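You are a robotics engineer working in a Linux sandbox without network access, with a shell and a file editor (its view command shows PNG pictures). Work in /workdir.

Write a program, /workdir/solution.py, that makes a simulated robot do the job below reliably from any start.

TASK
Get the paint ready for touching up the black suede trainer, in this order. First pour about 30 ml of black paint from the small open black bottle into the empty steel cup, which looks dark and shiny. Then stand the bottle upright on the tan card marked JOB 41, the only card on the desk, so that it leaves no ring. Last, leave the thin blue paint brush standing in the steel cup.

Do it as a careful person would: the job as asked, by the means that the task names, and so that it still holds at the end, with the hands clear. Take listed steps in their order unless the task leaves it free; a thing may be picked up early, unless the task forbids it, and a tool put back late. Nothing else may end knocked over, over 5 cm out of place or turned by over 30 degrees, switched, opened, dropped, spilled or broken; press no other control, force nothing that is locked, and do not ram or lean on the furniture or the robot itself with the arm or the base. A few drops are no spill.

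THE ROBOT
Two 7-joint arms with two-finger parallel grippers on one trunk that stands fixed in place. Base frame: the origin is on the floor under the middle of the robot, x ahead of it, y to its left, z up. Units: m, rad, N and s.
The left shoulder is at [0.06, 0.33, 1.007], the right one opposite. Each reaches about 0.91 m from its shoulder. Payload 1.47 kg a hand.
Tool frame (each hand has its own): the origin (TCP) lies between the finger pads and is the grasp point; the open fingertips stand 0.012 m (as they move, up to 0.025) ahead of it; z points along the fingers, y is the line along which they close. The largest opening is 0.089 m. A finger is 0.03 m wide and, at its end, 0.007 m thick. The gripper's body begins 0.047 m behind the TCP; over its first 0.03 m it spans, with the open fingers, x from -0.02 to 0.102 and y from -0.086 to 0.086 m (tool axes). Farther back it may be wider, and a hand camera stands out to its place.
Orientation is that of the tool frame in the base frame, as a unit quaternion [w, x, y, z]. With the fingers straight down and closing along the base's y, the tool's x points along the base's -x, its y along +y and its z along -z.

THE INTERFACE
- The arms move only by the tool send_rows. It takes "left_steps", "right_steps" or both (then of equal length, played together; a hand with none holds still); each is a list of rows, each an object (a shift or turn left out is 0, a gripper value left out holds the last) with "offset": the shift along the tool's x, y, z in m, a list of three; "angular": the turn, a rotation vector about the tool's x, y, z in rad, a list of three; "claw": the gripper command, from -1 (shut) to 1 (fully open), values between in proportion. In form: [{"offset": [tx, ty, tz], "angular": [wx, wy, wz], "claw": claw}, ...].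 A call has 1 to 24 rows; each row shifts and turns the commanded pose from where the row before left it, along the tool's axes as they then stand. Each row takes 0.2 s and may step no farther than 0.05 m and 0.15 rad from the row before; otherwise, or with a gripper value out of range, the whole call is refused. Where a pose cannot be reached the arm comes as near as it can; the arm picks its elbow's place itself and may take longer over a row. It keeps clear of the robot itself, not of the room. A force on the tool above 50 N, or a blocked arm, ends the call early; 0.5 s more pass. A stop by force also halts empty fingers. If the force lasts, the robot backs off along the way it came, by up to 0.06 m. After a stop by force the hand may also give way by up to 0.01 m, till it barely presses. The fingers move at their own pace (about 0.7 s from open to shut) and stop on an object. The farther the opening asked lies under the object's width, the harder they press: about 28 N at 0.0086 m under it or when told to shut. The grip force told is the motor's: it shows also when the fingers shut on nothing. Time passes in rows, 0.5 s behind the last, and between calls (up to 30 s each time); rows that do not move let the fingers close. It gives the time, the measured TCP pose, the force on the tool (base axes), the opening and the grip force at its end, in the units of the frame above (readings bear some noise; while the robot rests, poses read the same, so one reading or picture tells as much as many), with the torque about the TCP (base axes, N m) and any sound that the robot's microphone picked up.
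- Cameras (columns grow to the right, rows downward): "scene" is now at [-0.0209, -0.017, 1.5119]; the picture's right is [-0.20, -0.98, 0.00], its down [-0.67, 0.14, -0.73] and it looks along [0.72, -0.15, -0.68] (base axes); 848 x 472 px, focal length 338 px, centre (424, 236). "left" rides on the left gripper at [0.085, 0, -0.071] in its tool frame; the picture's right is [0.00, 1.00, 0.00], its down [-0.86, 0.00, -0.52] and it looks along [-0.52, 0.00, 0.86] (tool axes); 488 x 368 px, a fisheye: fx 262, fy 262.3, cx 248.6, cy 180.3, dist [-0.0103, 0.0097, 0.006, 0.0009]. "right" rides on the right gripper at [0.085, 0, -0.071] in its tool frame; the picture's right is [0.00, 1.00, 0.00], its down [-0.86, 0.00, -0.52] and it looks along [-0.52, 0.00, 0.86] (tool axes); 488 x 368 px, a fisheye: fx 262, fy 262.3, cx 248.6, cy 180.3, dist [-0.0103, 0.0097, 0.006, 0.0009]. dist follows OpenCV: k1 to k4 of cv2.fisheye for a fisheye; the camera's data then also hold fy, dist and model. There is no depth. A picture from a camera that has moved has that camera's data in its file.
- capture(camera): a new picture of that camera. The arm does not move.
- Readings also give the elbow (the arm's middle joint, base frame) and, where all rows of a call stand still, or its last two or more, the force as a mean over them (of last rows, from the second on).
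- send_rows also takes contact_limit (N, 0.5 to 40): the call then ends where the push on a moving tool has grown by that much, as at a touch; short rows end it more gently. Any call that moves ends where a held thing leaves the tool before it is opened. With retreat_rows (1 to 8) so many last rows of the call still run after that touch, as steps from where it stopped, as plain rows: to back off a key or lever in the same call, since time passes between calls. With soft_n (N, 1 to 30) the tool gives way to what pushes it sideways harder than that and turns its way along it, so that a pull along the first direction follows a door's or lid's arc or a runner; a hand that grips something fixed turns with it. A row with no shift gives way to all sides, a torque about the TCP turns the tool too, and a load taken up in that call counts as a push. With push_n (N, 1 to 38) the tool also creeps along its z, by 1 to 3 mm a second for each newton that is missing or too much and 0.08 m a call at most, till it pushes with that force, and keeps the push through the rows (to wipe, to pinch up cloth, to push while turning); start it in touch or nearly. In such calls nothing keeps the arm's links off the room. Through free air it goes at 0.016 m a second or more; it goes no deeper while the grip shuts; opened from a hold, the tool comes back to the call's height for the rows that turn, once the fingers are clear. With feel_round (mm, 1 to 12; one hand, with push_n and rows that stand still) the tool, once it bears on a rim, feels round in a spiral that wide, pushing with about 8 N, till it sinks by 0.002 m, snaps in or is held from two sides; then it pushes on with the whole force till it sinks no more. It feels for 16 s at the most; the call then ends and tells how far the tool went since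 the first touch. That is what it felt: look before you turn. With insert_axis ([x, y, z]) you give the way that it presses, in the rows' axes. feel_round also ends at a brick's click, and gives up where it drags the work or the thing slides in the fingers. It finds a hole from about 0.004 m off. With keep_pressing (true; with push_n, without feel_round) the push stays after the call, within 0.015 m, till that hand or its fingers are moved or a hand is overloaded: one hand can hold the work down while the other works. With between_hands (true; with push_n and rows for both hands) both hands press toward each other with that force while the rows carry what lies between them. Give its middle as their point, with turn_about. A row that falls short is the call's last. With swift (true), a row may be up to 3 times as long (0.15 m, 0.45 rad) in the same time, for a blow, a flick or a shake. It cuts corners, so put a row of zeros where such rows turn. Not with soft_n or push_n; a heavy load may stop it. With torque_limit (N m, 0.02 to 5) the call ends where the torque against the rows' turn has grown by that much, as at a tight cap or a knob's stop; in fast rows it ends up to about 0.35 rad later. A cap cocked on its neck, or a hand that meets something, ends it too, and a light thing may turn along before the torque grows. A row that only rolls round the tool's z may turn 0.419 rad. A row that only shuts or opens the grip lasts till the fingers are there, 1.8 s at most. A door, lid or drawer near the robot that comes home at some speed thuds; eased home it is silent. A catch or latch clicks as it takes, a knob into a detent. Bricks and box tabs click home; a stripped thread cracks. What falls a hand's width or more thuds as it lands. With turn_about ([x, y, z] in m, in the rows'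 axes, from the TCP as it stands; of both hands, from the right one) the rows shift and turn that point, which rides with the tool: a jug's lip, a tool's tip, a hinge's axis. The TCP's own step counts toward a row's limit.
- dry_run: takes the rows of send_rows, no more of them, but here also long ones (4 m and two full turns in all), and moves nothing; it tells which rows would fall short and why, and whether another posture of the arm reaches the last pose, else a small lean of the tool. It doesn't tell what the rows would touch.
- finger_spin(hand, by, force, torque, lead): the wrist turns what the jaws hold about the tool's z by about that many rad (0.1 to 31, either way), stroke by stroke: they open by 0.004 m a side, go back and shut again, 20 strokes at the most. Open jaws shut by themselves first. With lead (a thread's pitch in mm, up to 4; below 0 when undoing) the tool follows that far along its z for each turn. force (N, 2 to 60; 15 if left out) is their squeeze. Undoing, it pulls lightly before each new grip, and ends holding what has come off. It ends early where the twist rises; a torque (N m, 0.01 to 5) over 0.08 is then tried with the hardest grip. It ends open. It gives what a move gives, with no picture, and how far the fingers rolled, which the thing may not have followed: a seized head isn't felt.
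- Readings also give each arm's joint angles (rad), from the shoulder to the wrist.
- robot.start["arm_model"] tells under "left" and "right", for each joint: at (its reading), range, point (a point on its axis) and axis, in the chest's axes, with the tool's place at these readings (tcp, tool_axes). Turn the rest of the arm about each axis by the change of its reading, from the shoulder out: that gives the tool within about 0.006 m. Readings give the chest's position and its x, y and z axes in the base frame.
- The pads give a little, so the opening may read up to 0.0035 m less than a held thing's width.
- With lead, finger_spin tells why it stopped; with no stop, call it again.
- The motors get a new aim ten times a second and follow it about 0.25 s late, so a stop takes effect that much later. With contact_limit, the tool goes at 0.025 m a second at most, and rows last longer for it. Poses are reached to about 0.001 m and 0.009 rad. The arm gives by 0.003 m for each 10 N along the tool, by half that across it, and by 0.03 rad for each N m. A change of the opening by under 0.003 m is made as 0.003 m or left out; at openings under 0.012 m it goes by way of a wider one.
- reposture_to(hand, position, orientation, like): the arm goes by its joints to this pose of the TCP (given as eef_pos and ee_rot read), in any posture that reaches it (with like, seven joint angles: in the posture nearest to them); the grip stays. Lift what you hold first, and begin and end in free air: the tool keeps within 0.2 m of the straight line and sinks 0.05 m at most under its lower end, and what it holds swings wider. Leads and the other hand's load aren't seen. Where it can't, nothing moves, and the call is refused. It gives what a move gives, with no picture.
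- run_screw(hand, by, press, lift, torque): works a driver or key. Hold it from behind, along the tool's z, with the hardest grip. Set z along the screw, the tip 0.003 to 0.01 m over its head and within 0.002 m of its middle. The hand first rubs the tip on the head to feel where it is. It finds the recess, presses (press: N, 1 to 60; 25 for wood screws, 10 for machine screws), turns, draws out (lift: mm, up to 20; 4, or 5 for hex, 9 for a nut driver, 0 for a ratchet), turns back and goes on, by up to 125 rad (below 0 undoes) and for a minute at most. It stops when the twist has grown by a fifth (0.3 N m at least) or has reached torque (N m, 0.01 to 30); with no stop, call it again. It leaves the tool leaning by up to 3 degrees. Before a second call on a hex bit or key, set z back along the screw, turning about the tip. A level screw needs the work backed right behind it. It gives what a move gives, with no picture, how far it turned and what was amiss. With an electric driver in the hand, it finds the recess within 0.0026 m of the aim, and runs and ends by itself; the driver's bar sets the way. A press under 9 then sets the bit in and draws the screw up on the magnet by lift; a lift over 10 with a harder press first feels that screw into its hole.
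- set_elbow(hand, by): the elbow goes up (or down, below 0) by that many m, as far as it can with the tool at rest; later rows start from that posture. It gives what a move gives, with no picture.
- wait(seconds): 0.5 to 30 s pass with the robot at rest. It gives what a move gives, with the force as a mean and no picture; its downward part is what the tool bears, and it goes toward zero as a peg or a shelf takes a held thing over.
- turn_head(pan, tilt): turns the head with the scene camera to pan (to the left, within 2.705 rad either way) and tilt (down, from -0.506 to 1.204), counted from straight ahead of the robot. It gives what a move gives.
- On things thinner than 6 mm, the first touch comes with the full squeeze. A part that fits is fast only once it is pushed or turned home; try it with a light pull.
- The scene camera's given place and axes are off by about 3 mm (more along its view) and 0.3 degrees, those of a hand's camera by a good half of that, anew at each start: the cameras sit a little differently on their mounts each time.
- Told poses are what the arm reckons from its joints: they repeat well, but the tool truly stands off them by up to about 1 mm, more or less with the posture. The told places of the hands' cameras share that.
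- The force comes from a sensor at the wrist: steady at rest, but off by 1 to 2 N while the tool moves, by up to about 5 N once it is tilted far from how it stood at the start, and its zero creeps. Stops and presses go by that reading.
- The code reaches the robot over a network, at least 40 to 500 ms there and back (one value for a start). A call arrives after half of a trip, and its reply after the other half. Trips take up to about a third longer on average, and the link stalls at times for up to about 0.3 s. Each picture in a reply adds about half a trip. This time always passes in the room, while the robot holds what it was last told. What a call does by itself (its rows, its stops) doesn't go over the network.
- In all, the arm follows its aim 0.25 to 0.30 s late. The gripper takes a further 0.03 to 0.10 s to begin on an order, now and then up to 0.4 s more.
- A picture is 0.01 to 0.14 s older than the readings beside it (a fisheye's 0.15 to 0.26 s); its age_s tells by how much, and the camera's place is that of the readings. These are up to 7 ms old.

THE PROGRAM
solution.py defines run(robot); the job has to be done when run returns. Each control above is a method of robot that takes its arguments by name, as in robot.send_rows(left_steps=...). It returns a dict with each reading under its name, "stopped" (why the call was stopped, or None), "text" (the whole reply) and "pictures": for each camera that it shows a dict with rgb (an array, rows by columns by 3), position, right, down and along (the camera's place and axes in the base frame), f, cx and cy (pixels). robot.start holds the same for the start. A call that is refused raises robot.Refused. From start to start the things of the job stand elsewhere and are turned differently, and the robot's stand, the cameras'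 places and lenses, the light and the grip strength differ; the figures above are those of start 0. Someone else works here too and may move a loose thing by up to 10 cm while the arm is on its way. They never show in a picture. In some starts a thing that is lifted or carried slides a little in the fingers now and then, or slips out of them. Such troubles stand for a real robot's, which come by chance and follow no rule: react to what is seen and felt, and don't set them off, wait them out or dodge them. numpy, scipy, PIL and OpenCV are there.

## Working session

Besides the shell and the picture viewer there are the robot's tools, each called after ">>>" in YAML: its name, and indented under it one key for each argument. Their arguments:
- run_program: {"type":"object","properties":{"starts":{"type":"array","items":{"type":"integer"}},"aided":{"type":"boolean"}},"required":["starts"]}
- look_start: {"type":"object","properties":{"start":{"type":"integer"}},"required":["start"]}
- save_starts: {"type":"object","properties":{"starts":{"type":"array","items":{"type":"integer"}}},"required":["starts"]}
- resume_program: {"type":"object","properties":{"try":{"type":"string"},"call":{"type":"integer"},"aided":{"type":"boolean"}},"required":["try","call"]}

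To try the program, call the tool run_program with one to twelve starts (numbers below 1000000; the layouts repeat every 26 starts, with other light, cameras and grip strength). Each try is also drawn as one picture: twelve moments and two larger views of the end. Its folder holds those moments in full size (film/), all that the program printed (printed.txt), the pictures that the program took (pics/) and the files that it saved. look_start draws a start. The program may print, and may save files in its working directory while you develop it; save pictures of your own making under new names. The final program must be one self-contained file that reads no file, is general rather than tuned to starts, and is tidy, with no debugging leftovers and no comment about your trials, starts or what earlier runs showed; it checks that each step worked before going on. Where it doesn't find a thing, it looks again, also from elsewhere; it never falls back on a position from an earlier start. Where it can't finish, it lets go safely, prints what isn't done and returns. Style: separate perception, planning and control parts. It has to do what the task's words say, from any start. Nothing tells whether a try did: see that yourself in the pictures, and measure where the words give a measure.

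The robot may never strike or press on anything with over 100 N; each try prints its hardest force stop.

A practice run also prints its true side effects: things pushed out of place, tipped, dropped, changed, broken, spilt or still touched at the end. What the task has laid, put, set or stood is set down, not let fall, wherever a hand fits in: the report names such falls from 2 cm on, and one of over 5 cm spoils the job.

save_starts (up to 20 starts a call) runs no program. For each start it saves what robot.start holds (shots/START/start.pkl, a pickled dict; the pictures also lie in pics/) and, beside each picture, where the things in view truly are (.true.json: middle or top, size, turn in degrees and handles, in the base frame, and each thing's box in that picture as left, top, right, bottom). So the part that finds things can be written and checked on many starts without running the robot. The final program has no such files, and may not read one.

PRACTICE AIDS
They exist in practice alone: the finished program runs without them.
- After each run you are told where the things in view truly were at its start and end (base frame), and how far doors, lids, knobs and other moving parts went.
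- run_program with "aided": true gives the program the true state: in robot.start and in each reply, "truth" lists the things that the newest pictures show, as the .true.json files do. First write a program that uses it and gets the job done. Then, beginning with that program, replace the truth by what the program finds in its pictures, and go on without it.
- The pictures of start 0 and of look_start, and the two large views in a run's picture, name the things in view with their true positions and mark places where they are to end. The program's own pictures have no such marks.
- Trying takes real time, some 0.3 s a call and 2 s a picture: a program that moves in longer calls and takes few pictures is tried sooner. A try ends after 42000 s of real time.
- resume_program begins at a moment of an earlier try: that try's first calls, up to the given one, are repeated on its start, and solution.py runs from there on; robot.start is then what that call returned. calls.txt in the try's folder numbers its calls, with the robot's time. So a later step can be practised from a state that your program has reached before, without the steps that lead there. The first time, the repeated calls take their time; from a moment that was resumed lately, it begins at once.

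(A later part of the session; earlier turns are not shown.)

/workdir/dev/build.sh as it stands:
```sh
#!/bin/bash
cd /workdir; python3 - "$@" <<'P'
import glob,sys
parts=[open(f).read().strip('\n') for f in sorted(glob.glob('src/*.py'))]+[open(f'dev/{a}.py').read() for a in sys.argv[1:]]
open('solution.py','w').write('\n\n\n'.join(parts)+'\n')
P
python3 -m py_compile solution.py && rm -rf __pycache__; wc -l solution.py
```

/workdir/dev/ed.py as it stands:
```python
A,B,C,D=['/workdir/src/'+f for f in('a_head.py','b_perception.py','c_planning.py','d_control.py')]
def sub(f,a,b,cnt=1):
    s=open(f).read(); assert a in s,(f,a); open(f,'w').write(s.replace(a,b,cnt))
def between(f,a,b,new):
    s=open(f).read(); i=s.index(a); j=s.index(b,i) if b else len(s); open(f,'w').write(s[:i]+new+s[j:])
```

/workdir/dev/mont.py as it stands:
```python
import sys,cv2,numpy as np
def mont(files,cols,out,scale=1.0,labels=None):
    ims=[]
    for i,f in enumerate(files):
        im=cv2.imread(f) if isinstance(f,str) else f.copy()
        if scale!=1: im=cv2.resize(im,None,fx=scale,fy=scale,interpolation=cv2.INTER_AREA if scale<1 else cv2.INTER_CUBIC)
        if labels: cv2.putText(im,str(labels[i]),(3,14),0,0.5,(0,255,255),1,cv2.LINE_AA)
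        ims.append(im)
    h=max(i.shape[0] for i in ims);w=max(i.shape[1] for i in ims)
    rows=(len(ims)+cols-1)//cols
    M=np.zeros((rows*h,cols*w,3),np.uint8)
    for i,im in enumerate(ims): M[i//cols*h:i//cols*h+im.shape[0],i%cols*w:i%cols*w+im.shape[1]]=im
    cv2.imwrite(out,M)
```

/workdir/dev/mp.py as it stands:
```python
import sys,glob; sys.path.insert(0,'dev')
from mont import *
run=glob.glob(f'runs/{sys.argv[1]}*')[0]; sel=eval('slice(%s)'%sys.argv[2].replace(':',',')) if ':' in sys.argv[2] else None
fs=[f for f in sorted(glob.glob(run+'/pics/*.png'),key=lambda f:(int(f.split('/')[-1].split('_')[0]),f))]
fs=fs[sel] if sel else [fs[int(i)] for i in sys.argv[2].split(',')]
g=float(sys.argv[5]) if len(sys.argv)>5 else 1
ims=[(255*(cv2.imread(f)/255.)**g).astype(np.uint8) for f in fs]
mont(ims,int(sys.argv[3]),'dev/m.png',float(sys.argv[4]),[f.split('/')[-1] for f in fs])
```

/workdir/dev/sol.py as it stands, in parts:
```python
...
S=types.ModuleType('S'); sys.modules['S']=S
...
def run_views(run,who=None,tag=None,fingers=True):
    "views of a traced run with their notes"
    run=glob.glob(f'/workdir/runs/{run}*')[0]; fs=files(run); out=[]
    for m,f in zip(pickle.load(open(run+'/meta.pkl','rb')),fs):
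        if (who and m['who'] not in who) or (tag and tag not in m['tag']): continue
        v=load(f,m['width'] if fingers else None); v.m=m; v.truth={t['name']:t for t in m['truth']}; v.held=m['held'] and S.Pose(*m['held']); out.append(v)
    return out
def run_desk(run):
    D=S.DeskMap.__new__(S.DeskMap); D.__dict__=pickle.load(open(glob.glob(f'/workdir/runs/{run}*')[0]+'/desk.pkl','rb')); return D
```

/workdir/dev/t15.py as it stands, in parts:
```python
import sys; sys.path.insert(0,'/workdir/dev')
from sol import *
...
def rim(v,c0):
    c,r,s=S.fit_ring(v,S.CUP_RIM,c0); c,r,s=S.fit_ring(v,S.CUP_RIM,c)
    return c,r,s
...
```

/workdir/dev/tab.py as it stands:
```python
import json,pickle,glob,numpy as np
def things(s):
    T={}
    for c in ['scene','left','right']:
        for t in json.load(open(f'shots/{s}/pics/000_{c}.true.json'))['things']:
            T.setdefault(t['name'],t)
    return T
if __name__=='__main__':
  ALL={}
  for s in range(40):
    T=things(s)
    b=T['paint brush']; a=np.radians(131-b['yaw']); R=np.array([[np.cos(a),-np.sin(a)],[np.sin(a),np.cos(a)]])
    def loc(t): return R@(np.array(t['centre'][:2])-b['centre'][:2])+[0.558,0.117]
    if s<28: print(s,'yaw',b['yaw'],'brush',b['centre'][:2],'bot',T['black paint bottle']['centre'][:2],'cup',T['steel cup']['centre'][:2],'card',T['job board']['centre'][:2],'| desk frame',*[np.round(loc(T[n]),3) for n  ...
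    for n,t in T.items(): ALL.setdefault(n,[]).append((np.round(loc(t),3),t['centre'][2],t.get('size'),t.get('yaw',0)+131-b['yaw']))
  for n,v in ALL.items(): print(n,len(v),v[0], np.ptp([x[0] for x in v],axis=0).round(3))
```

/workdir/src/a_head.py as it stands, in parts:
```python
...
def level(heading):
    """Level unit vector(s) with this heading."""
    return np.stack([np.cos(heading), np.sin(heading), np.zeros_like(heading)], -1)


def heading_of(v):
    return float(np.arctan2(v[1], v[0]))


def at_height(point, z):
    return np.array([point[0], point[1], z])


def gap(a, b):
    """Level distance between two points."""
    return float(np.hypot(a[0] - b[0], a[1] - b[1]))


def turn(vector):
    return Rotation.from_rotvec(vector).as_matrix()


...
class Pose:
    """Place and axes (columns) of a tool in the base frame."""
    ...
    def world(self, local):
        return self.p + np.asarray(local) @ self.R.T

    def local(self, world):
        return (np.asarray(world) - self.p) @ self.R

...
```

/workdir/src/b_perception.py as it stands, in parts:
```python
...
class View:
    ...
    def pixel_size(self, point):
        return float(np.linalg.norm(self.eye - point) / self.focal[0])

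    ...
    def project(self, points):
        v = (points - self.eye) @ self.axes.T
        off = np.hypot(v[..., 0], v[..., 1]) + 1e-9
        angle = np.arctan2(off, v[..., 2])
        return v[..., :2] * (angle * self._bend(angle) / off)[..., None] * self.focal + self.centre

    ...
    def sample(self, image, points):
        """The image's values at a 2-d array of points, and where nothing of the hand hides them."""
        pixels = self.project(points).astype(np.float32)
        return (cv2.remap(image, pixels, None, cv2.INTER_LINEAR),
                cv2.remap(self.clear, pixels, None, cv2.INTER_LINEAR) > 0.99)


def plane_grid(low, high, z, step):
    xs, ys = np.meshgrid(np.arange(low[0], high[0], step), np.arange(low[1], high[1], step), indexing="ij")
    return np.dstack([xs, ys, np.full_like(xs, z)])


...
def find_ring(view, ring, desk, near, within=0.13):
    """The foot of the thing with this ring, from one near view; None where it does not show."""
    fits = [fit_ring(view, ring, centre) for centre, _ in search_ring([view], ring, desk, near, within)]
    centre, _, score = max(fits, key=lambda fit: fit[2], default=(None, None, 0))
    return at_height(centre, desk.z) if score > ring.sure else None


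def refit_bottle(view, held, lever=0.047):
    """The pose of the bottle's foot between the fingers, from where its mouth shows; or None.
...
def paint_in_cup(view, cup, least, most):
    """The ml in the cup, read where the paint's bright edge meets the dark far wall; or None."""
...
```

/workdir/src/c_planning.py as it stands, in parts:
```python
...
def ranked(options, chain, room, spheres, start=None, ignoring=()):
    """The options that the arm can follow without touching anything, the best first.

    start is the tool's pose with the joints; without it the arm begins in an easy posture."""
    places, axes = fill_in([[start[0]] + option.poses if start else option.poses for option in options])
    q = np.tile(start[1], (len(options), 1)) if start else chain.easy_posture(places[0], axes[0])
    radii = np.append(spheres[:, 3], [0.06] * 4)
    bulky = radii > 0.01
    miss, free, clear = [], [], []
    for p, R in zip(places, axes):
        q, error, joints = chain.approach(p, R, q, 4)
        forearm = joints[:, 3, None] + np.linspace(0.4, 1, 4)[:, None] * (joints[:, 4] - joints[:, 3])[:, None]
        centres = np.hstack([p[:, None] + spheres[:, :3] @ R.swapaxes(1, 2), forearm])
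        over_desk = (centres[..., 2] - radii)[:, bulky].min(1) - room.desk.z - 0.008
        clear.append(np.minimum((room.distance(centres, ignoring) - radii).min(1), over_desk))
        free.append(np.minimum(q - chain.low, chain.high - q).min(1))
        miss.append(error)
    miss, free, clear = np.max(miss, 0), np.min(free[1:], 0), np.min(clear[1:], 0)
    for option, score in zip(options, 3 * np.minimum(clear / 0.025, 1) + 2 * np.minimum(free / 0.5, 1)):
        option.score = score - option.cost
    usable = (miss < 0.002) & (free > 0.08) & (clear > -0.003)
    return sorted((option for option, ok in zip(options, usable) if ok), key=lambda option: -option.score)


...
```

```bash
cd /workdir; python3 - <<'P'
import sys; sys.path.insert(0,'/workdir/dev')
from ed import *
sub(C,'''    for option, score in zip(options, 3 * np.minimum(clear / 0.025, 1) + 2 * np.minimum(free / 0.5, 1)):
''','''    swing = Rotation.from_matrix(axes[:-1].reshape(-1, 3, 3).swapaxes(1, 2) @ axes[1:].reshape(-1, 3, 3)).magnitude()
    scores = 3 * np.minimum(clear / 0.025, 1) + 2 * np.minimum(free / 0.5, 1) - 0.2 * swing.reshape(-1, len(options)).sum(0)
    for option, score in zip(options, scores):
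''')
P
python3 dev/t10.py 0 13; dev/build.sh trace pourdata
```

```text
0 cup[ 0.73  -0.335] pick 3.8 p47 | p42:3.4 h-45 a-15 f24 g4.3 h0 n13 c4.9 1s
13 cup[ 0.455 -0.21 ] pick 4.7 p47 | p42:3.5 h-60 a0 f24 g3.6 h45 n10 c5.0 1s
1478 solution.py
```

>>> run_program:
  starts: [0,2,23,11]
  aided: true

```text
start 0: the program ran to its end; ended at 394 s after 199 calls; force stops 0; side effects: none; picture: runs/011_start0/film.png
truly, at the start (base frame, m): black paint bottle middle [0.544, 0.384, 0.737], turned 101.0 degrees; steel cup middle [0.73, -0.335, 0.746], turned 158.0 degrees; job board middle [0.826, -0.113, 0.701], turned 148.0 degrees; paint brush middle [0.558, 0.117, 0.712], turned 131.0 degrees; suede trainer middle [0.569, -0.075, 0.756], turned 125.0 degrees; black paint cap middle [0.49, 0.215, 0.709], turned 15.0 degrees
truly, at the end (base frame, m): black paint bottle middle [0.828, -0.114, 0.739], turned 76.0 degrees; steel cup middle [0.73, -0.335, 0.746], turned 158.0 degrees; job board middle [0.826, -0.113, 0.701], turned 148.0 degrees; paint brush middle [0.747, -0.341, 0.788], turned 165.0 degrees; sauce cap middle [0.697, 0.386, 0.902], turned -78.0 degrees; lock button middle [0.539, 0.3, 0.714], slid to -0.0 (shut 0.0, open 0.001); unlock button middle [0.532, 0.292, 0.714], slid to -0.0 (shut 0.0, open 0.001); find button middle [0.524, 0.284, 0.714], slid to -0.0 (shut 0.0, open 0.001); key remote middle [0.526, 0.288, 0.707], turned 46.0 degrees; sauce bottle middle [0.697, 0.386, 0.804], turned -78.0 degrees
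truly, parts that move: brass key turns from -100 (shut) to 100 (open) degrees: -0 at the start, -0 to -0 on the way, -0 at the end; drawer key turns from -100 (shut) to 100 (open) degrees: 0 at the start, 0 to 0 on the way, 0 at the end; padlock key turns from 0 (shut) to 90 (open) degrees: -0 at the start, -0 to -0 on the way, -0 at the end; padlock shackle turns from 0 (shut) to -180 (open) degrees: -183.6 at the start, -183.6 to -183.6 on the way, -183.6 at the end; ticket button slides from 0 (shut) to 2 (open) mm: -0 at the start, -0 to -0 on the way, -0 at the end; lock button slides from 0 (shut) to 1 (open) mm: -0 at the start, -0 to -0 on the way, -0 at the end; unlock button slides from 0 (shut) to 1 (open) mm: -0 at the start, -0 to -0 on the way, -0 at the end; find button slides from 0 (shut) to 1 (open) mm: -0 at the start, -0 to -0 on the way, -0 at the end
solution.py:1431: RuntimeWarning: invalid value encountered in arccos
  wrap('refit_bottle',lambda r,v,h,*a:((r.world(BOTTLE_HEIGHT*UP)*1000).round(1),'tilt',round(float(np.degrees(np.arccos((v.tool.R@r.R)[2,2]))),1),v.tool.world(r.world(0.037*UP))))
gauge 0.0 []
gauge 8.0 68.0
gauge 26.2 78.9
gauge 28.3 80.9

start 2: the program ran to its end; ended at 442 s after 210 calls; force stops 0; side effects: none; picture: runs/011_start2/film.png
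truly, at the start (base frame, m): black paint bottle middle [0.8, 0.441, 0.737], turned -45.0 degrees; steel cup middle [0.506, -0.225, 0.746], turned -148.0 degrees; job board middle [0.773, -0.237, 0.701], turned -150.0 degrees; paint brush middle [0.689, 0.254, 0.712], turned 86.0 degrees; suede trainer middle [0.562, 0.11, 0.756], turned 80.0 degrees
truly, at the end (base frame, m): black paint bottle middle [0.762, -0.233, 0.739], turned -22.0 degrees; steel cup middle [0.506, -0.225, 0.746], turned -148.0 degrees; job board middle [0.773, -0.237, 0.701], turned -150.0 degrees; paint brush middle [0.52, -0.237, 0.788], turned 135.0 degrees
truly, parts that move: ticket button slides from 0 (shut) to 2 (open) mm: -0 at the start, -0 to -0 on the way, -0 at the end; padlock key turns from 0 (shut) to 90 (open) degrees: -0 at the start, -0 to -0 on the way, -0 at the end; brass key turns from -100 (shut) to 100 (open) degrees: -0 at the start, -0 to -0 on the way, -0 at the end; drawer key turns from -100 (shut) to 100 (open) degrees: 0 at the start, 0 to 0 on the way, 0 at the end; lock button slides from 0 (shut) to 1 (open) mm: -0 at the start, -0 to -0 on the way, -0 at the end; unlock button slides from 0 (shut) to 1 (open) mm: -0 at the start, -0 to -0 on the way, -0 at the end; find button slides from 0 (shut) to 1 (open) mm: -0 at the start, -0 to -0 on the way, -0 at the end; key ring turns from -20 (shut) to 150 (open) degrees: -1.2 at the start, -1.2 to -1.2 on the way, -1.2 at the end
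gauge 0.0 []
gauge 11.4 68.0
gauge 15.1 77.1
gauge 25.1 75.2
gauge 30.4 77.7

start 23: the program ran to its end; ended at 414 s after 220 calls; force stops 0; side effects: none; picture: runs/011_start23/film.png
truly, at the start (base frame, m): black paint bottle middle [0.878, 0.38, 0.737], turned -56.0 degrees; steel cup middle [0.274, -0.153, 0.746], turned -38.0 degrees; job board middle [0.711, -0.202, 0.701], turned -179.0 degrees; paint brush middle [0.689, 0.183, 0.712], turned 86.0 degrees
truly, at the end (base frame, m): black paint bottle middle [0.716, -0.204, 0.739], turned -76.0 degrees; steel cup middle [0.274, -0.153, 0.746], turned -38.0 degrees; job board middle [0.711, -0.202, 0.701], turned -179.0 degrees; paint brush middle [0.276, -0.17, 0.789], turned 89.0 degrees
truly, parts that move: padlock key turns from 0 (shut) to 90 (open) degrees: -0 at the start, -0 to -0 on the way, -0 at the end; brass key turns from -100 (shut) to 100 (open) degrees: -0 at the start, -0 to -0 on the way, -0 at the end; drawer key turns from -100 (shut) to 100 (open) degrees: 0 at the start, 0 to 0 on the way, 0 at the end; ticket button slides from 0 (shut) to 2 (open) mm: -0 at the start, -0 to -0 on the way, -0 at the end; lock button slides from 0 (shut) to 1 (open) mm: -0 at the start, -0 to -0 on the way, -0 at the end; unlock button slides from 0 (shut) to 1 (open) mm: -0 at the start, -0 to -0 on the way, -0 at the end; find button slides from 0 (shut) to 1 (open) mm: -0 at the start, -0 to -0 on the way, -0 at the end; key ring turns from -20 (shut) to 150 (open) degrees: -1.2 at the start, -1.2 to -1.2 on the way, -1.2 at the end
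gauge 0.0 []
gauge 8.3 68.0
gauge 16.5 78.7
gauge 25.8 86.4
gauge 27.6 89.1

start 11: the program ran to its end; ended at 512 s after 235 calls; force stops 0; side effects: none; picture: runs/011_start11/film.png
truly, at the start (base frame, m): black paint bottle middle [0.542, 0.368, 0.737], turned -87.0 degrees; steel cup middle [0.613, -0.294, 0.746], turned -35.0 degrees; job board middle [0.831, -0.115, 0.701], turned -52.0 degrees; paint brush middle [0.558, 0.117, 0.712], turned 131.0 degrees; black paint cap middle [0.49, 0.215, 0.709], turned 15.0 degrees
truly, at the end (base frame, m): black paint bottle middle [0.838, -0.115, 0.739], turned -109.0 degrees; steel cup middle [0.613, -0.294, 0.746], turned -35.0 degrees; job board middle [0.831, -0.115, 0.701], turned -52.0 degrees; paint brush middle [0.628, -0.304, 0.788], turned 137.0 degrees; sauce cap middle [0.697, 0.386, 0.902], turned -78.0 degrees; key remote middle [0.526, 0.288, 0.707], turned 46.0 degrees; sauce bottle middle [0.697, 0.386, 0.804], turned -78.0 degrees; stud box lid middle [0.595, 0.31, 0.728], turned 1.0 degrees
truly, parts that move: brass key turns from -100 (shut) to 100 (open) degrees: -0 at the start, -0 to -0 on the way, -0 at the end; drawer key turns from -100 (shut) to 100 (open) degrees: 0 at the start, 0 to 0 on the way, 0 at the end; padlock key turns from 0 (shut) to 90 (open) degrees: -0 at the start, -0 to -0 on the way, -0 at the end; padlock shackle turns from 0 (shut) to -180 (open) degrees: -183.6 at the start, -183.6 to -183.6 on the way, -183.6 at the end; ticket button slides from 0 (shut) to 2 (open) mm: -0 at the start, -0 to -0 on the way, -0 at the end; lock button slides from 0 (shut) to 1 (open) mm: -0 at the start, -0 to -0 on the way, -0 at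 the end; find button slides from 0 (shut) to 1 (open) mm: -0 at the start, -0 to -0 on the way, -0 at the end; key ring turns from -20 (shut) to 150 (open) degrees: -1.2 at the start, -1.2 to -1.2 on the way, -1.2 at the end
solution.py:1431: RuntimeWarning: invalid value encountered in arccos
  wrap('refit_bottle',lambda r,v,h,*a:((r.world(BOTTLE_HEIGHT*UP)*1000).round(1),'tilt',round(float(np.degrees(np.arccos((v.tool.R@r.R)[2,2]))),1),v.tool.world(r.world(0.037*UP))))
gauge 0.0 []
gauge 5.3 68.0
gauge 25.1 80.3
gauge 25.8 83.0
gauge 23.7 85.4
gauge 33.3 89.5
```

```bash
cd /workdir; cat > dev/t19.py <<'P'
from t15 import *
ims=[];lab=[]
for run in sys.argv[1:]:
    D=run_desk(run); row=[]
    for v in run_views(run,who=['look_into_cup'],fingers=False):
        cup=S.find_ring(v,S.CUP_RIM,D,v.m['cup'],0.03)
        if cup is None: continue
        rimc=cup+0.092*S.UP; c=v.project(rimc).astype(int); h=int(0.03/v.pixel_size(rimc))
        im=(255*(v.rgb/255)**0.6).astype(np.uint8)[...,::-1].copy()
        im=np.pad(im,((150,150),(150,150),(0,0)))[c[1]+150-h:c[1]+150+h,c[0]+150-h:c[0]+150+h]
        row.append((cv2.resize(im,(240,240),interpolation=cv2.INTER_CUBIC),f"{run[-2:]} {v.m['tag']} n{v.m['n']}"))
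    row=(row+[(np.zeros((240,240,3),np.uint8),'')]*6)[:6]; ims+=[r[0] for r in row]; lab+=[r[1] for r in row]
mont(ims,6,'dev/m.png',1,lab)
P
python3 dev/t19.py 011_start0 011_start2/ 011_start23 011_start11; for s in 0 2 23 11; do echo == $s; grep -E "GAUGE|DIP|TROUBLE|VIEW.* d[0-9]" runs/011_start$s/log.txt | cut -c1-100; done
```

```text
== 0
GAUGE 0.0 range -3.0 0.0
DIP 67.99609755026158
  VIEW 32 right tip_bottle d1 black paint bottle[0.71, -0.37, 0.852]t42 steel cup[0.73, -0.335, 0.74
  VIEW 33 right wait d1 black paint bottle[0.708, -0.374, 0.841]t68 steel cup[0.73, -0.335, 0.746]t0
GAUGE 8.0 range -3.0 35.98035985742742
DIP 78.8588496199306
  VIEW 36 right tip_bottle d2 black paint bottle[0.766, -0.319, 0.853]t43 steel cup[0.73, -0.335, 0.
  VIEW 37 right wait d2 black paint bottle[0.767, -0.317, 0.841]t79 steel cup[0.73, -0.335, 0.746]t0
GAUGE 26.2 range 4.993362917639738 62.46425826343083
DIP 80.9222608303051
  VIEW 40 right tip_bottle d3 black paint bottle[0.71, -0.369, 0.852]t42 steel cup[0.73, -0.335, 0.7
  VIEW 41 right wait d3 black paint bottle[0.709, -0.373, 0.846]t80 steel cup[0.73, -0.335, 0.746]t0
GAUGE 28.3 range 23.19703388832696 67.11194690372866
== 2
GAUGE 0.0 range -3.0 0.0
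DIP 67.99609755026158
  VIEW 32 right tip_bottle d1 black paint bottle[0.469, -0.214, 0.851]t44 steel cup[0.506, -0.225, 0
  VIEW 33 right wait d1 black paint bottle[0.466, -0.213, 0.823]t70 steel cup[0.506, -0.225, 0.746]t
GAUGE 11.4 range -3.0 35.98035985742742
DIP 77.12528080661923
  VIEW 36 right tip_bottle d2 black paint bottle[0.462, -0.212, 0.848]t38 steel cup[0.506, -0.225, 0
GAUGE 15.1 range 8.369628526737726 35.98035985742742
DIP 75.2023175711304
  VIEW 39 right tip_bottle d3 black paint bottle[0.465, -0.213, 0.85]t44 steel cup[0.506, -0.225, 0.
  VIEW 40 right wait d3 black paint bottle[0.465, -0.213, 0.827]t77 steel cup[0.506, -0.225, 0.746]t
GAUGE 25.1 range 12.11475510590089 53.85792780397648
DIP 77.70109286319617
  VIEW 43 right tip_bottle d4 black paint bottle[0.466, -0.213, 0.851]t46 steel cup[0.506, -0.225, 0
  VIEW 44 right wait d4 black paint bottle[0.465, -0.213, 0.828]t81 steel cup[0.506, -0.225, 0.746]t
GAUGE 30.4 range 22.146161219114546 59.786690061761355
== 23
GAUGE 0.0 range -3.0 0.0
DIP 67.99609755026158
  VIEW 32 right tip_bottle d1 black paint bottle[0.241, -0.13, 0.848]t42 steel cup[0.274, -0.153, 0.
  VIEW 33 right wait d1 black paint bottle[0.238, -0.127, 0.82]t68 steel cup[0.274, -0.153, 0.746]t0
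GAUGE 8.3 range -3.0 35.98035985742742
DIP 78.6861159166873
  VIEW 36 right tip_bottle d2 black paint bottle[0.24, -0.13, 0.846]t41 steel cup[0.274, -0.153, 0.7
  VIEW 37 right wait d2 black paint bottle[0.239, -0.128, 0.824]t78 steel cup[0.274, -0.153, 0.746]t
GAUGE 16.5 range 5.329775788772617 62.06780399686128
DIP 86.3622408680119
  VIEW 40 right tip_bottle d3 black paint bottle[0.241, -0.129, 0.848]t41 steel cup[0.274, -0.153, 0
  VIEW 41 right wait d3 black paint bottle[0.24, -0.128, 0.828]t85 steel cup[0.274, -0.153, 0.746]t0
GAUGE 25.8 range 13.484759110511746 78.44467768411786
DIP 89.1238028436166
  VIEW 44 right tip_bottle d4 black paint bottle[0.242, -0.129, 0.848]t41 steel cup[0.274, -0.153, 0
  VIEW 45 right wait d4 black paint bottle[0.241, -0.128, 0.828]t88 steel cup[0.274, -0.153, 0.746]t
GAUGE 27.6 range 22.846468113342 83.55436850278932
== 11
GAUGE 0.0 range -3.0 0.0
DIP 67.99609755026158
  VIEW 32 right tip_bottle d1 black paint bottle[0.575, -0.287, 0.849]t42 steel cup[0.613, -0.294, 0
  VIEW 33 right wait d1 black paint bottle[0.572, -0.286, 0.827]t67 steel cup[0.613, -0.294, 0.746]t
GAUGE 5.3 range -3.0 35.98035985742742
DIP 80.25760505343261
  VIEW 36 right tip_bottle d2 black paint bottle[0.576, -0.307, 0.847]t42 steel cup[0.613, -0.294, 0
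  VIEW 37 right wait d2 black paint bottle[0.576, -0.309, 0.826]t83 steel cup[0.613, -0.294, 0.746]t
GAUGE 25.1 range 2.3117461729553153 65.63322759685711
DIP 82.99354187081501
  VIEW 40 right tip_bottle d3 black paint bottle[0.577, -0.307, 0.848]t41 steel cup[0.613, -0.294, 0
  VIEW 41 right wait d3 black paint bottle[0.576, -0.308, 0.829]t82 steel cup[0.613, -0.294, 0.746]t
GAUGE 25.8 range 22.146161219114546 71.59808421388274
DIP 85.44736042730055
  VIEW 44 right tip_bottle d4 black paint bottle[0.576, -0.307, 0.847]t41 steel cup[0.613, -0.294, 0
  VIEW 45 right wait d4 black paint bottle[0.577, -0.308, 0.826]t85 steel cup[0.613, -0.294, 0.746]t
GAUGE 23.7 range 22.846468113342 76.6459808206357
DIP 89.50959352134444
  VIEW 48 right tip_bottle d5 black paint bottle[0.577, -0.308, 0.846]t42 steel cup[0.613, -0.294, 0
  VIEW 49 right wait d5 black paint bottle[0.579, -0.309, 0.825]t93 steel cup[0.613, -0.294, 0.746]t
GAUGE 33.3 range 20.748843034058037 84.22523480931189Traceback (most recent call last):
  File "/workdir/dev/t19.py", line 4, in <module>
    D=run_desk(run); row=[]
  File "/workdir/dev/sol.py", line 23, in run_desk
    D=S.DeskMap.__new__(S.DeskMap); D.__dict__=pickle.load(open(glob.glob(f'/workdir/runs/{run}*')[0]+'/desk.pkl','rb')); return D
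                                                           ~~~~^^^^^^^^^^^^^^^^^^^^^^^^^^^^^^^^^^^^^^^^^^^^^^^^^^^^^^^^
NotADirectoryError: [Errno 20] Not a directory: '/workdir/runs/011_start2/log.txt/desk.pkl'
```

View /workdir/dev/m.png

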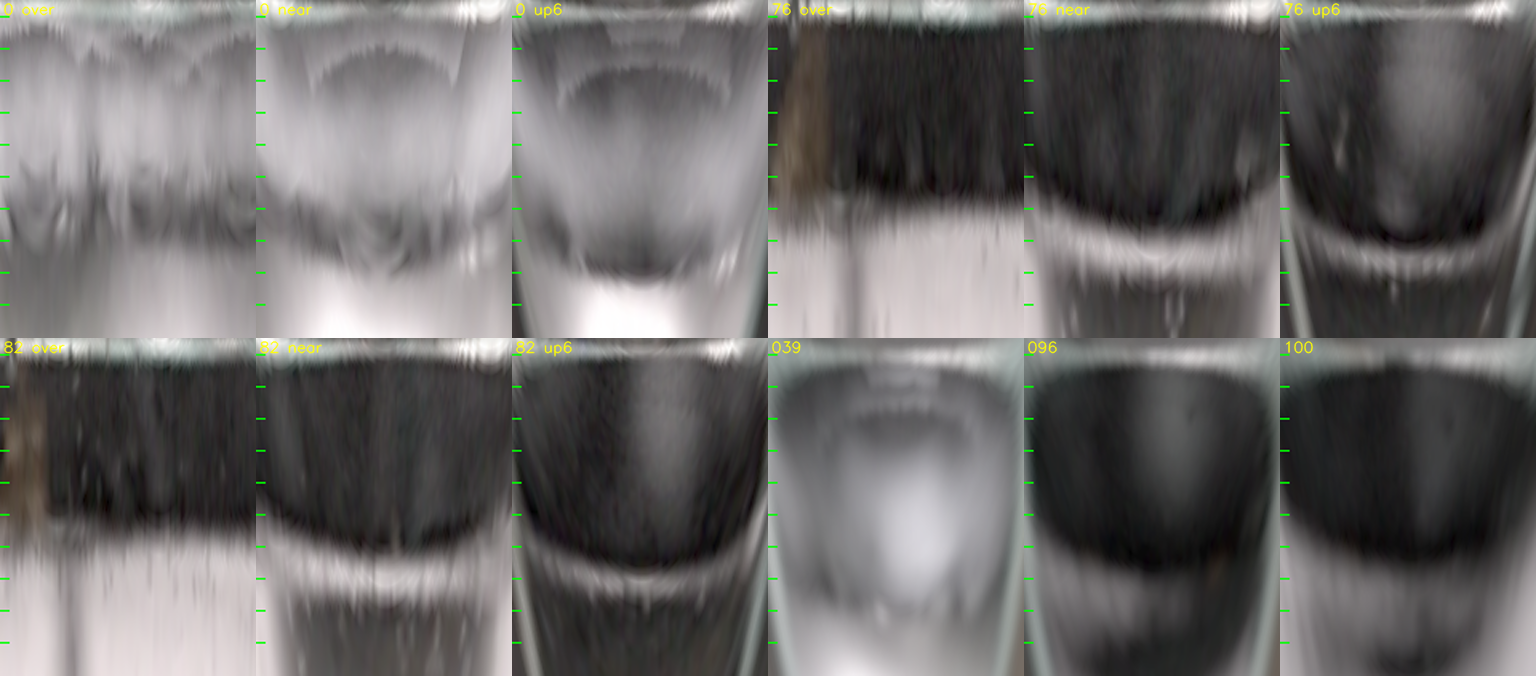

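View /workdir/runs/011_start0/film.png

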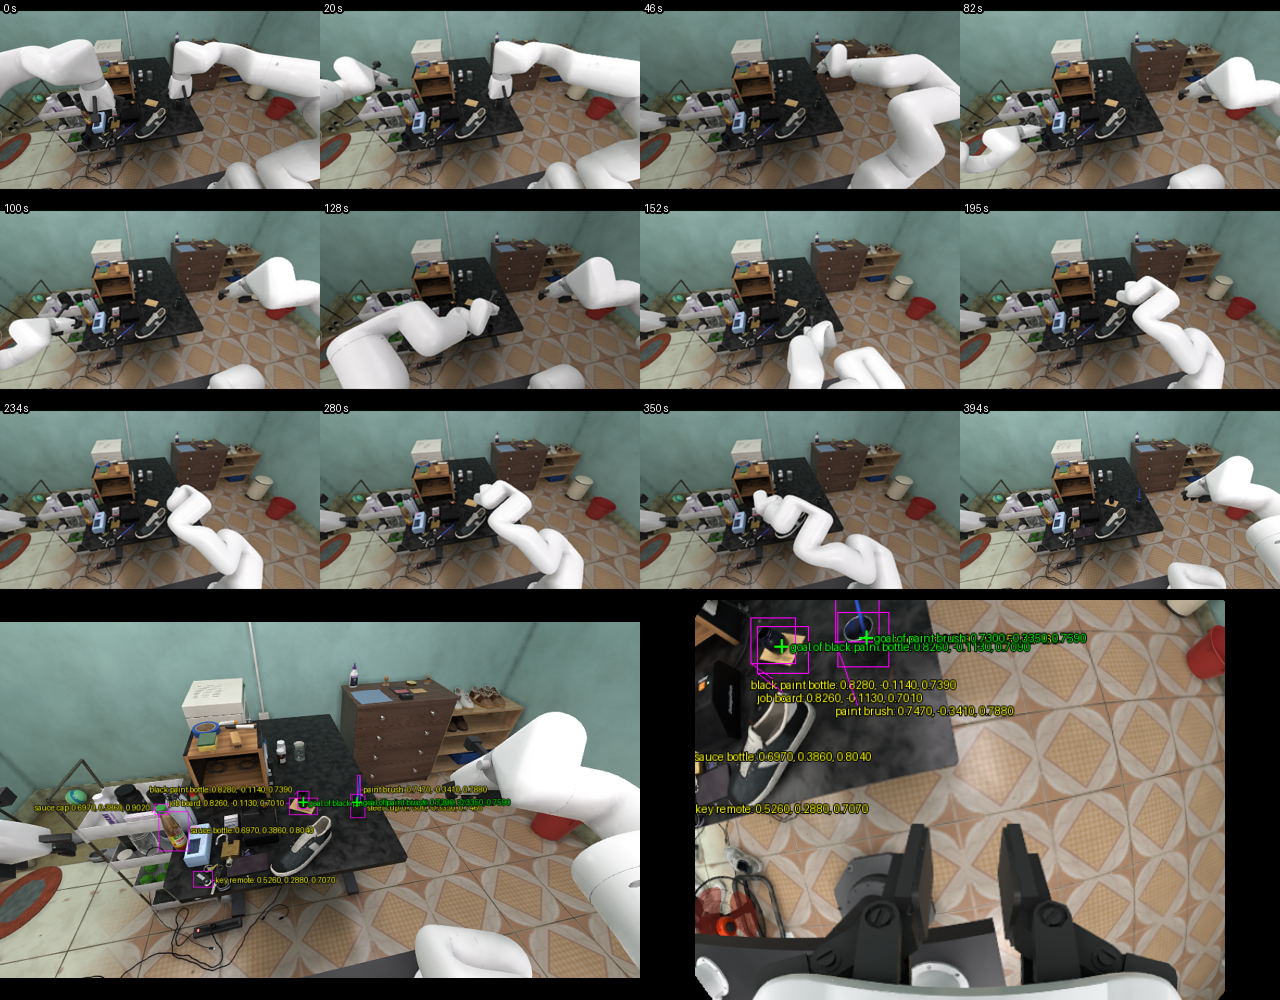

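```bash
cd /workdir; sed -i "s#glob.glob(f'/workdir/runs/{run}\*')\[0\]#sorted(glob.glob(f'/workdir/runs/{run}*'))[0]#g" dev/sol.py; sed -i "s#glob.glob(f'runs/{sys.argv\[1\]}\*')\[0\]#sorted(glob.glob(f'runs/{sys.argv[1]}*'))[0]#" dev/mp.py; python3 dev/t19.py 011_start0 011_start2 011_start23 011_start11
```

```text
(no output)
```

View /workdir/dev/m.png

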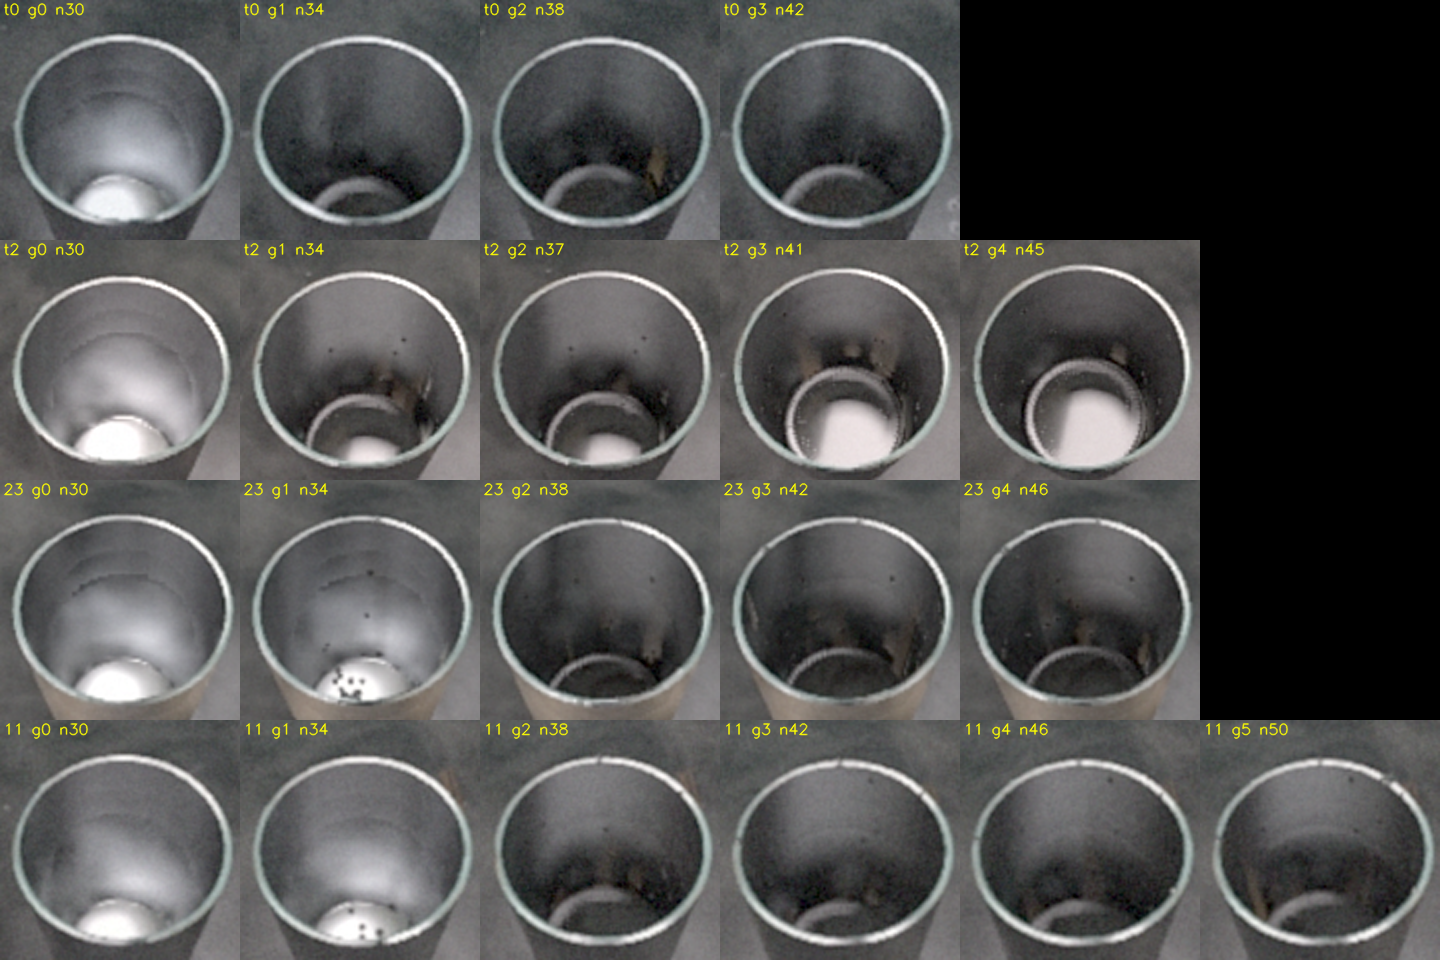

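```bash
cd /workdir; cat > dev/t20.py <<'P'
from t15 import *
ims=[];lab=[]
for run in sys.argv[1:]:
    D=run_desk(run); row=[]
    for v in run_views(run,who=['look_into_cup','lic'],fingers=False):
        cup=S.find_ring(v,S.CUP_RIM,D,v.m['cup'],0.03)
        if cup is None: continue
        c,r,s=rim(v,cup+0.092*S.UP); far=S.heading_of(c-v.eye); w=S.level(far); T=np.array(v.truth['steel cup']['centre'])
        hs=np.arange(-0.012,0.04,0.00025); rad=np.interp(hs,*S.CUP_INSIDE); a=far+np.linspace(1.2,-1.2,100)
        P=S.at_height(c,D.z)+hs[::-1,None,None]*S.UP+rad[::-1,None,None]*S.level(a)[None]
        im=v.sample(v.rgb,P)[0]; prof=np.median(im[:,25:75].mean(2),1)
        if 'high' not in v.m['tag']: print(run[-2:],v.m['tag'],f'H{(v.eye[2]-c[2])*1000:.0f} off{S.gap(v.eye,c)*1000:.0f} r{r*1000:.2f} s{s:.2f} along{(c-T)@w*1000:.1f} vs first {(c-cup)@w*1000:.2f} z{D.z:.4f}',round(S.paint_in_cup(v,S.at_height(c,D.z),-3,60) or -1,1),end=' | ')
        else: print(f'high H{(v.eye[2]-c[2])*1000:.0f} r{r*1000:.2f}',round(S.paint_in_cup(v,S.at_height(c,D.z),-3,60) or -1,1))
        im=(255*np.clip(im/max(np.percentile(prof[:-30],98)*1.3,30),0,1)**0.8).astype(np.uint8)[...,::-1].copy()
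        for k in range(0,208,20): im[k,:6]=(0,255,0); im[k,48:52]=(0,255,0)
        row.append((im,f"{run[-2:]}{v.m['tag'][:4]}"))
    row=(row+[(np.zeros((208,100,3),np.uint8),'')]*12)[:12]; ims+=[r[0] for r in row]; lab+=[r[1] for r in row]
mont(ims,12,'dev/m.png',1.25,lab)
P
python3 dev/t20.py 011_start0 011_start2 011_start23 011_start11
```

```text
t0 g0 H114 off64 r26.26 s0.82 along-0.9 vs first 0.01 z0.7012 4.6 | high H178 r26.20 7.7
t0 g1 H112 off65 r26.10 s0.97 along-1.0 vs first 0.00 z0.7012 8.3 | high H177 r26.18 9.3
t0 g2 H112 off63 r26.16 s0.97 along-0.5 vs first 0.02 z0.7012 26.2 | high H178 r26.15 31.1
t0 g3 H112 off65 r26.17 s0.97 along-1.0 vs first 0.02 z0.7012 28.7 | high H178 r26.16 30.4
t2 g0 H112 off63 r26.31 s0.81 along1.3 vs first -0.01 z0.6996 7.3 | high H178 r26.20 5.6
t2 g1 H113 off52 r26.11 s0.91 along1.6 vs first 0.03 z0.6996 11.4 | high H177 r26.12 16.8
t2 g2 H113 off50 r26.04 s0.91 along1.5 vs first -0.01 z0.6996 15.1 | high H177 r26.09 13.4
t2 g3 H113 off37 r26.02 s0.89 along1.6 vs first -0.01 z0.6996 25.5 | high H175 r26.17 31.8
t2 g4 H112 off34 r25.99 s0.90 along1.5 vs first 0.00 z0.6996 30.4 | high H173 r26.27 33.6
23 g0 H112 off64 r26.45 s0.75 along-0.2 vs first -0.04 z0.7008 3.3 | high H179 r26.39 5.3
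23 g1 H113 off65 r26.39 s0.79 along0.2 vs first -0.01 z0.7008 8.3 | high H178 r26.30 7.3
23 g2 H112 off67 r26.33 s0.97 along0.2 vs first -0.00 z0.7008 16.5 | high H178 r26.14 18.9
23 g3 H111 off67 r26.30 s0.95 along0.3 vs first -0.01 z0.7008 25.8 | high H178 r26.11 31.5
23 g4 H112 off67 r26.34 s0.96 along0.3 vs first 0.00 z0.7008 27.6 | high H178 r26.17 32.9
11 g0 H112 off66 r26.43 s0.83 along-0.3 vs first 0.01 z0.6990 4.3 | high H178 r26.25 5.3
11 g1 H112 off66 r26.41 s0.90 along-0.7 vs first 0.00 z0.6990 5.3 | high H178 r26.26 4.3
11 g2 H111 off66 r26.30 s0.95 along-0.5 vs first 0.01 z0.6990 25.1 | high H178 r26.04 27.3
11 g3 H111 off75 r26.31 s0.94 along-0.4 vs first 0.02 z0.6990 25.8 | high H178 r26.08 25.1
11 g4 H111 off74 r26.32 s0.95 along-0.4 vs first 0.02 z0.6990 23.7 | high H178 r26.07 28.0
11 g5 H111 off74 r26.31 s0.94 along-0.3 vs first 0.02 z0.6990 33.3 | high H178 r26.14 32.9
```

View /workdir/dev/m.png

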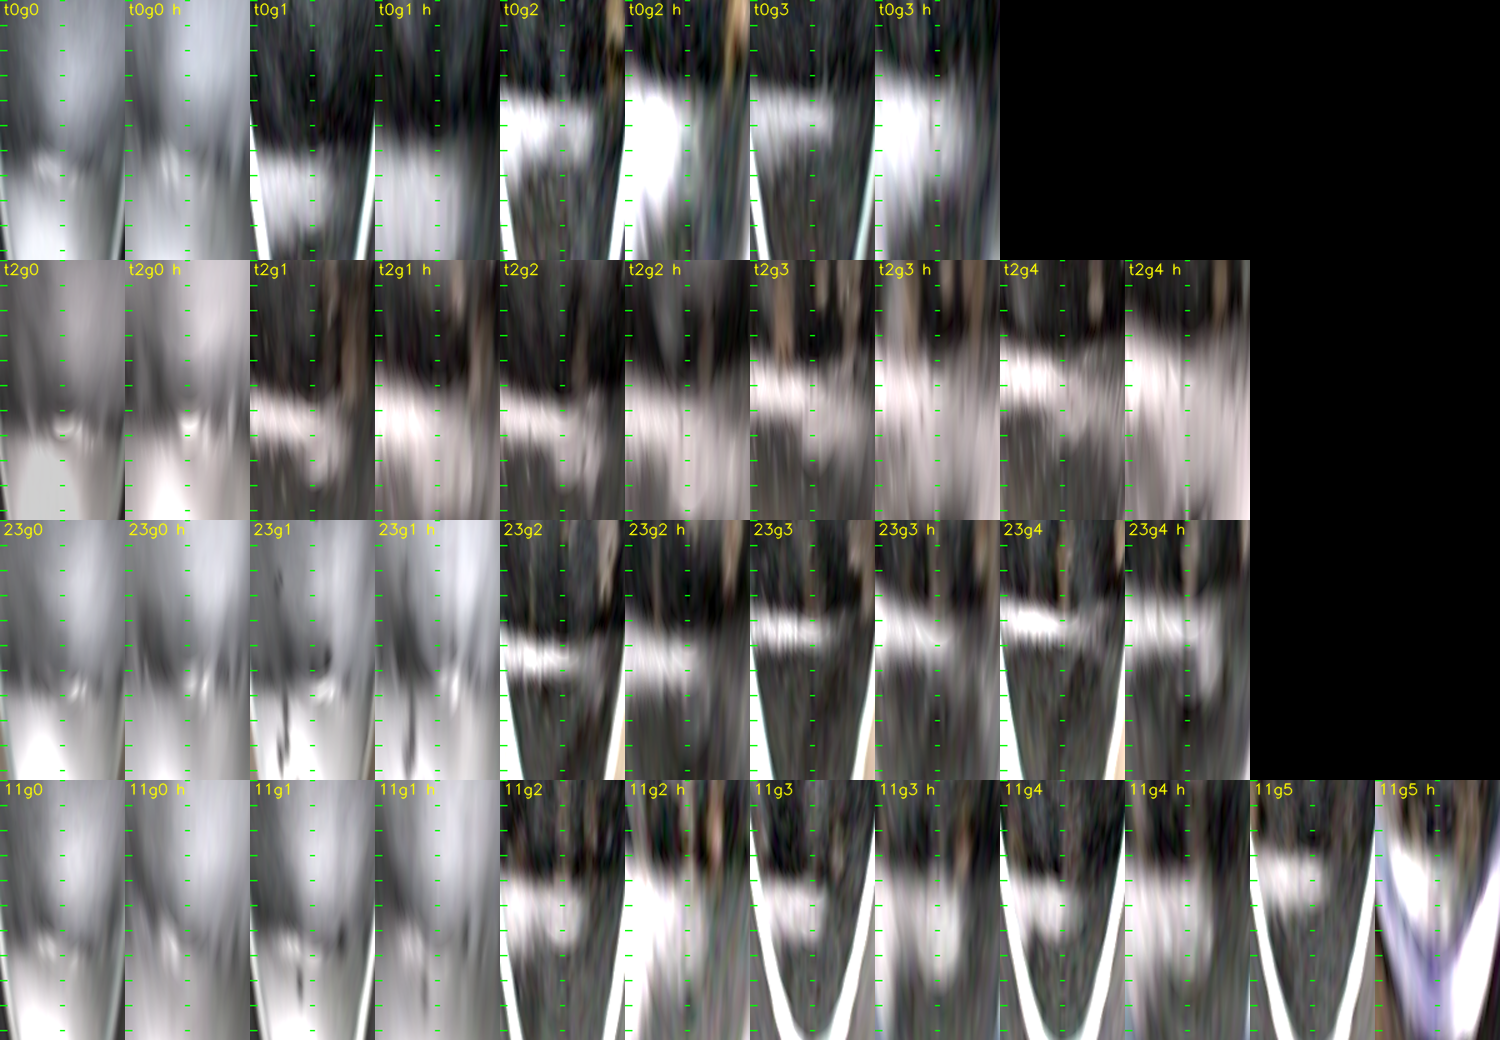

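```bash
cd /workdir; for s in 0 2 23 11; do echo == $s; grep -B1 -E "VIEW.*look_into_cup" runs/011_start$s/log.txt | grep wait | sed -E 's/q\[.*//' ; done; cat > dev/t21.py <<'P'
from t15 import *
ims=[];lab=[]
for run in sys.argv[1:]:
    row=[]
    for v in run_views(run,who=['look_into_cup','check_grip','pick_bottle'],fingers=False):
        if v.m['n'] not in(23,30,34,38,42,46,50,37,41,45): continue
        h=v.held or S.Pose(v.tool.local(S.at_height(v.truth['black paint bottle']['centre'],0.7)),v.tool.R.T)
        h=S.refit_bottle(v,h); m=v.tool.world(h.world(0.074*S.UP))
        G=m+S.plane_grid([-0.02]*2,[0.02]*2,0.0,0.04/240)@S.turn(S.heading_of(v.tool.R[:,2])*S.UP).T
        im=(255*(v.sample(v.rgb,G)[0]/255)**0.4).astype(np.uint8)[::-1,::-1,::-1].copy()
        row.append((im,f"{run[-2:]} {v.m['tag']} n{v.m['n']} D{(v.eye[2]-m[2])*1000:.0f} o{(v.eye-m)@S.level(S.heading_of(v.tool.R[:,2]))*1000:.0f}"))
    row=(row+[(np.zeros((240,240,3),np.uint8),'')]*6); row=row[:1]+row[1:6] if '11_start11' not in run else row[:4]+row[5:7]; ims+=[r[0] for r in row]; lab+=[r[1] for r in row]
mont(ims,6,'dev/m.png',1,lab)
P
python3 dev/t21.py 011_start0 011_start2 011_start23 011_start11
```

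```text
== 0
172.2 r wait p[ 0.6637 -0.3155  0.797 ] w0.0468 F[0.11, 0.22, -0.81] 
213.0 r wait p[ 0.6589 -0.3334  0.7955] w0.0468 F[0.09, 0.08, -0.63] 
259.8 r wait p[ 0.6628 -0.3153  0.7951] w0.0468 F[0.17, -0.17, -0.5] 
298.8 r wait p[ 0.6604 -0.333   0.7951] w0.0468 F[0.17, -0.12, -0.25] 
== 2
187.4 r wait p[ 0.4488 -0.1889  0.7938] w0.0464 F[-0.29, 0.11, -0.34] 
231.9 r wait p[ 0.4489 -0.1894  0.796 ] w0.0464 F[-0.09, -0.04, -0.51] 
254.2 r wait p[ 0.4496 -0.1898  0.7961] w0.0460 F[-0.11, -0.16, -0.55] 
296.5 r wait p[ 0.4506 -0.1911  0.7979] w0.0460 F[-0.15, -0.09, -0.32] 
338.6 r wait p[ 0.451  -0.1917  0.7986] w0.0460 F[-0.36, 0.02, -0.64] 
== 23
164.3 r wait p[ 0.2111 -0.128   0.795 ] w0.0464 F[0.02, -0.26, -0.09] 
203.8 r wait p[ 0.2101 -0.1287  0.7957] w0.0464 F[0.0, -0.16, -0.15] 
242.3 r wait p[ 0.2099 -0.1282  0.7943] w0.0464 F[0.13, -0.26, -0.08] 
281.1 r wait p[ 0.2104 -0.1285  0.7939] w0.0464 F[0.38, -0.38, -0.04] 
320.6 r wait p[ 0.2099 -0.1289  0.795 ] w0.0464 F[0.09, -0.3, 0.03] 
== 11
189.1 r wait p[ 0.5456 -0.2799  0.7929] w0.0477 F[0.33, -0.07, -0.87] 
234.4 r wait p[ 0.5509 -0.2638  0.7928] w0.0464 F[0.28, 0.06, -0.93] 
278.2 r wait p[ 0.5513 -0.2629  0.7915] w0.0464 F[0.22, 0.23, -0.69] 
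321.0 r wait p[ 0.5506 -0.2626  0.7922] w0.0464 F[0.07, 0.27, -0.61] 
364.7 r wait p[ 0.551  -0.2634  0.792 ] w0.0464 F[0.01, 0.28, -0.49] 
408.8 r wait p[ 0.5506 -0.2628  0.7925] w0.0464 F[0.05, 0.25, -0.75] 
```

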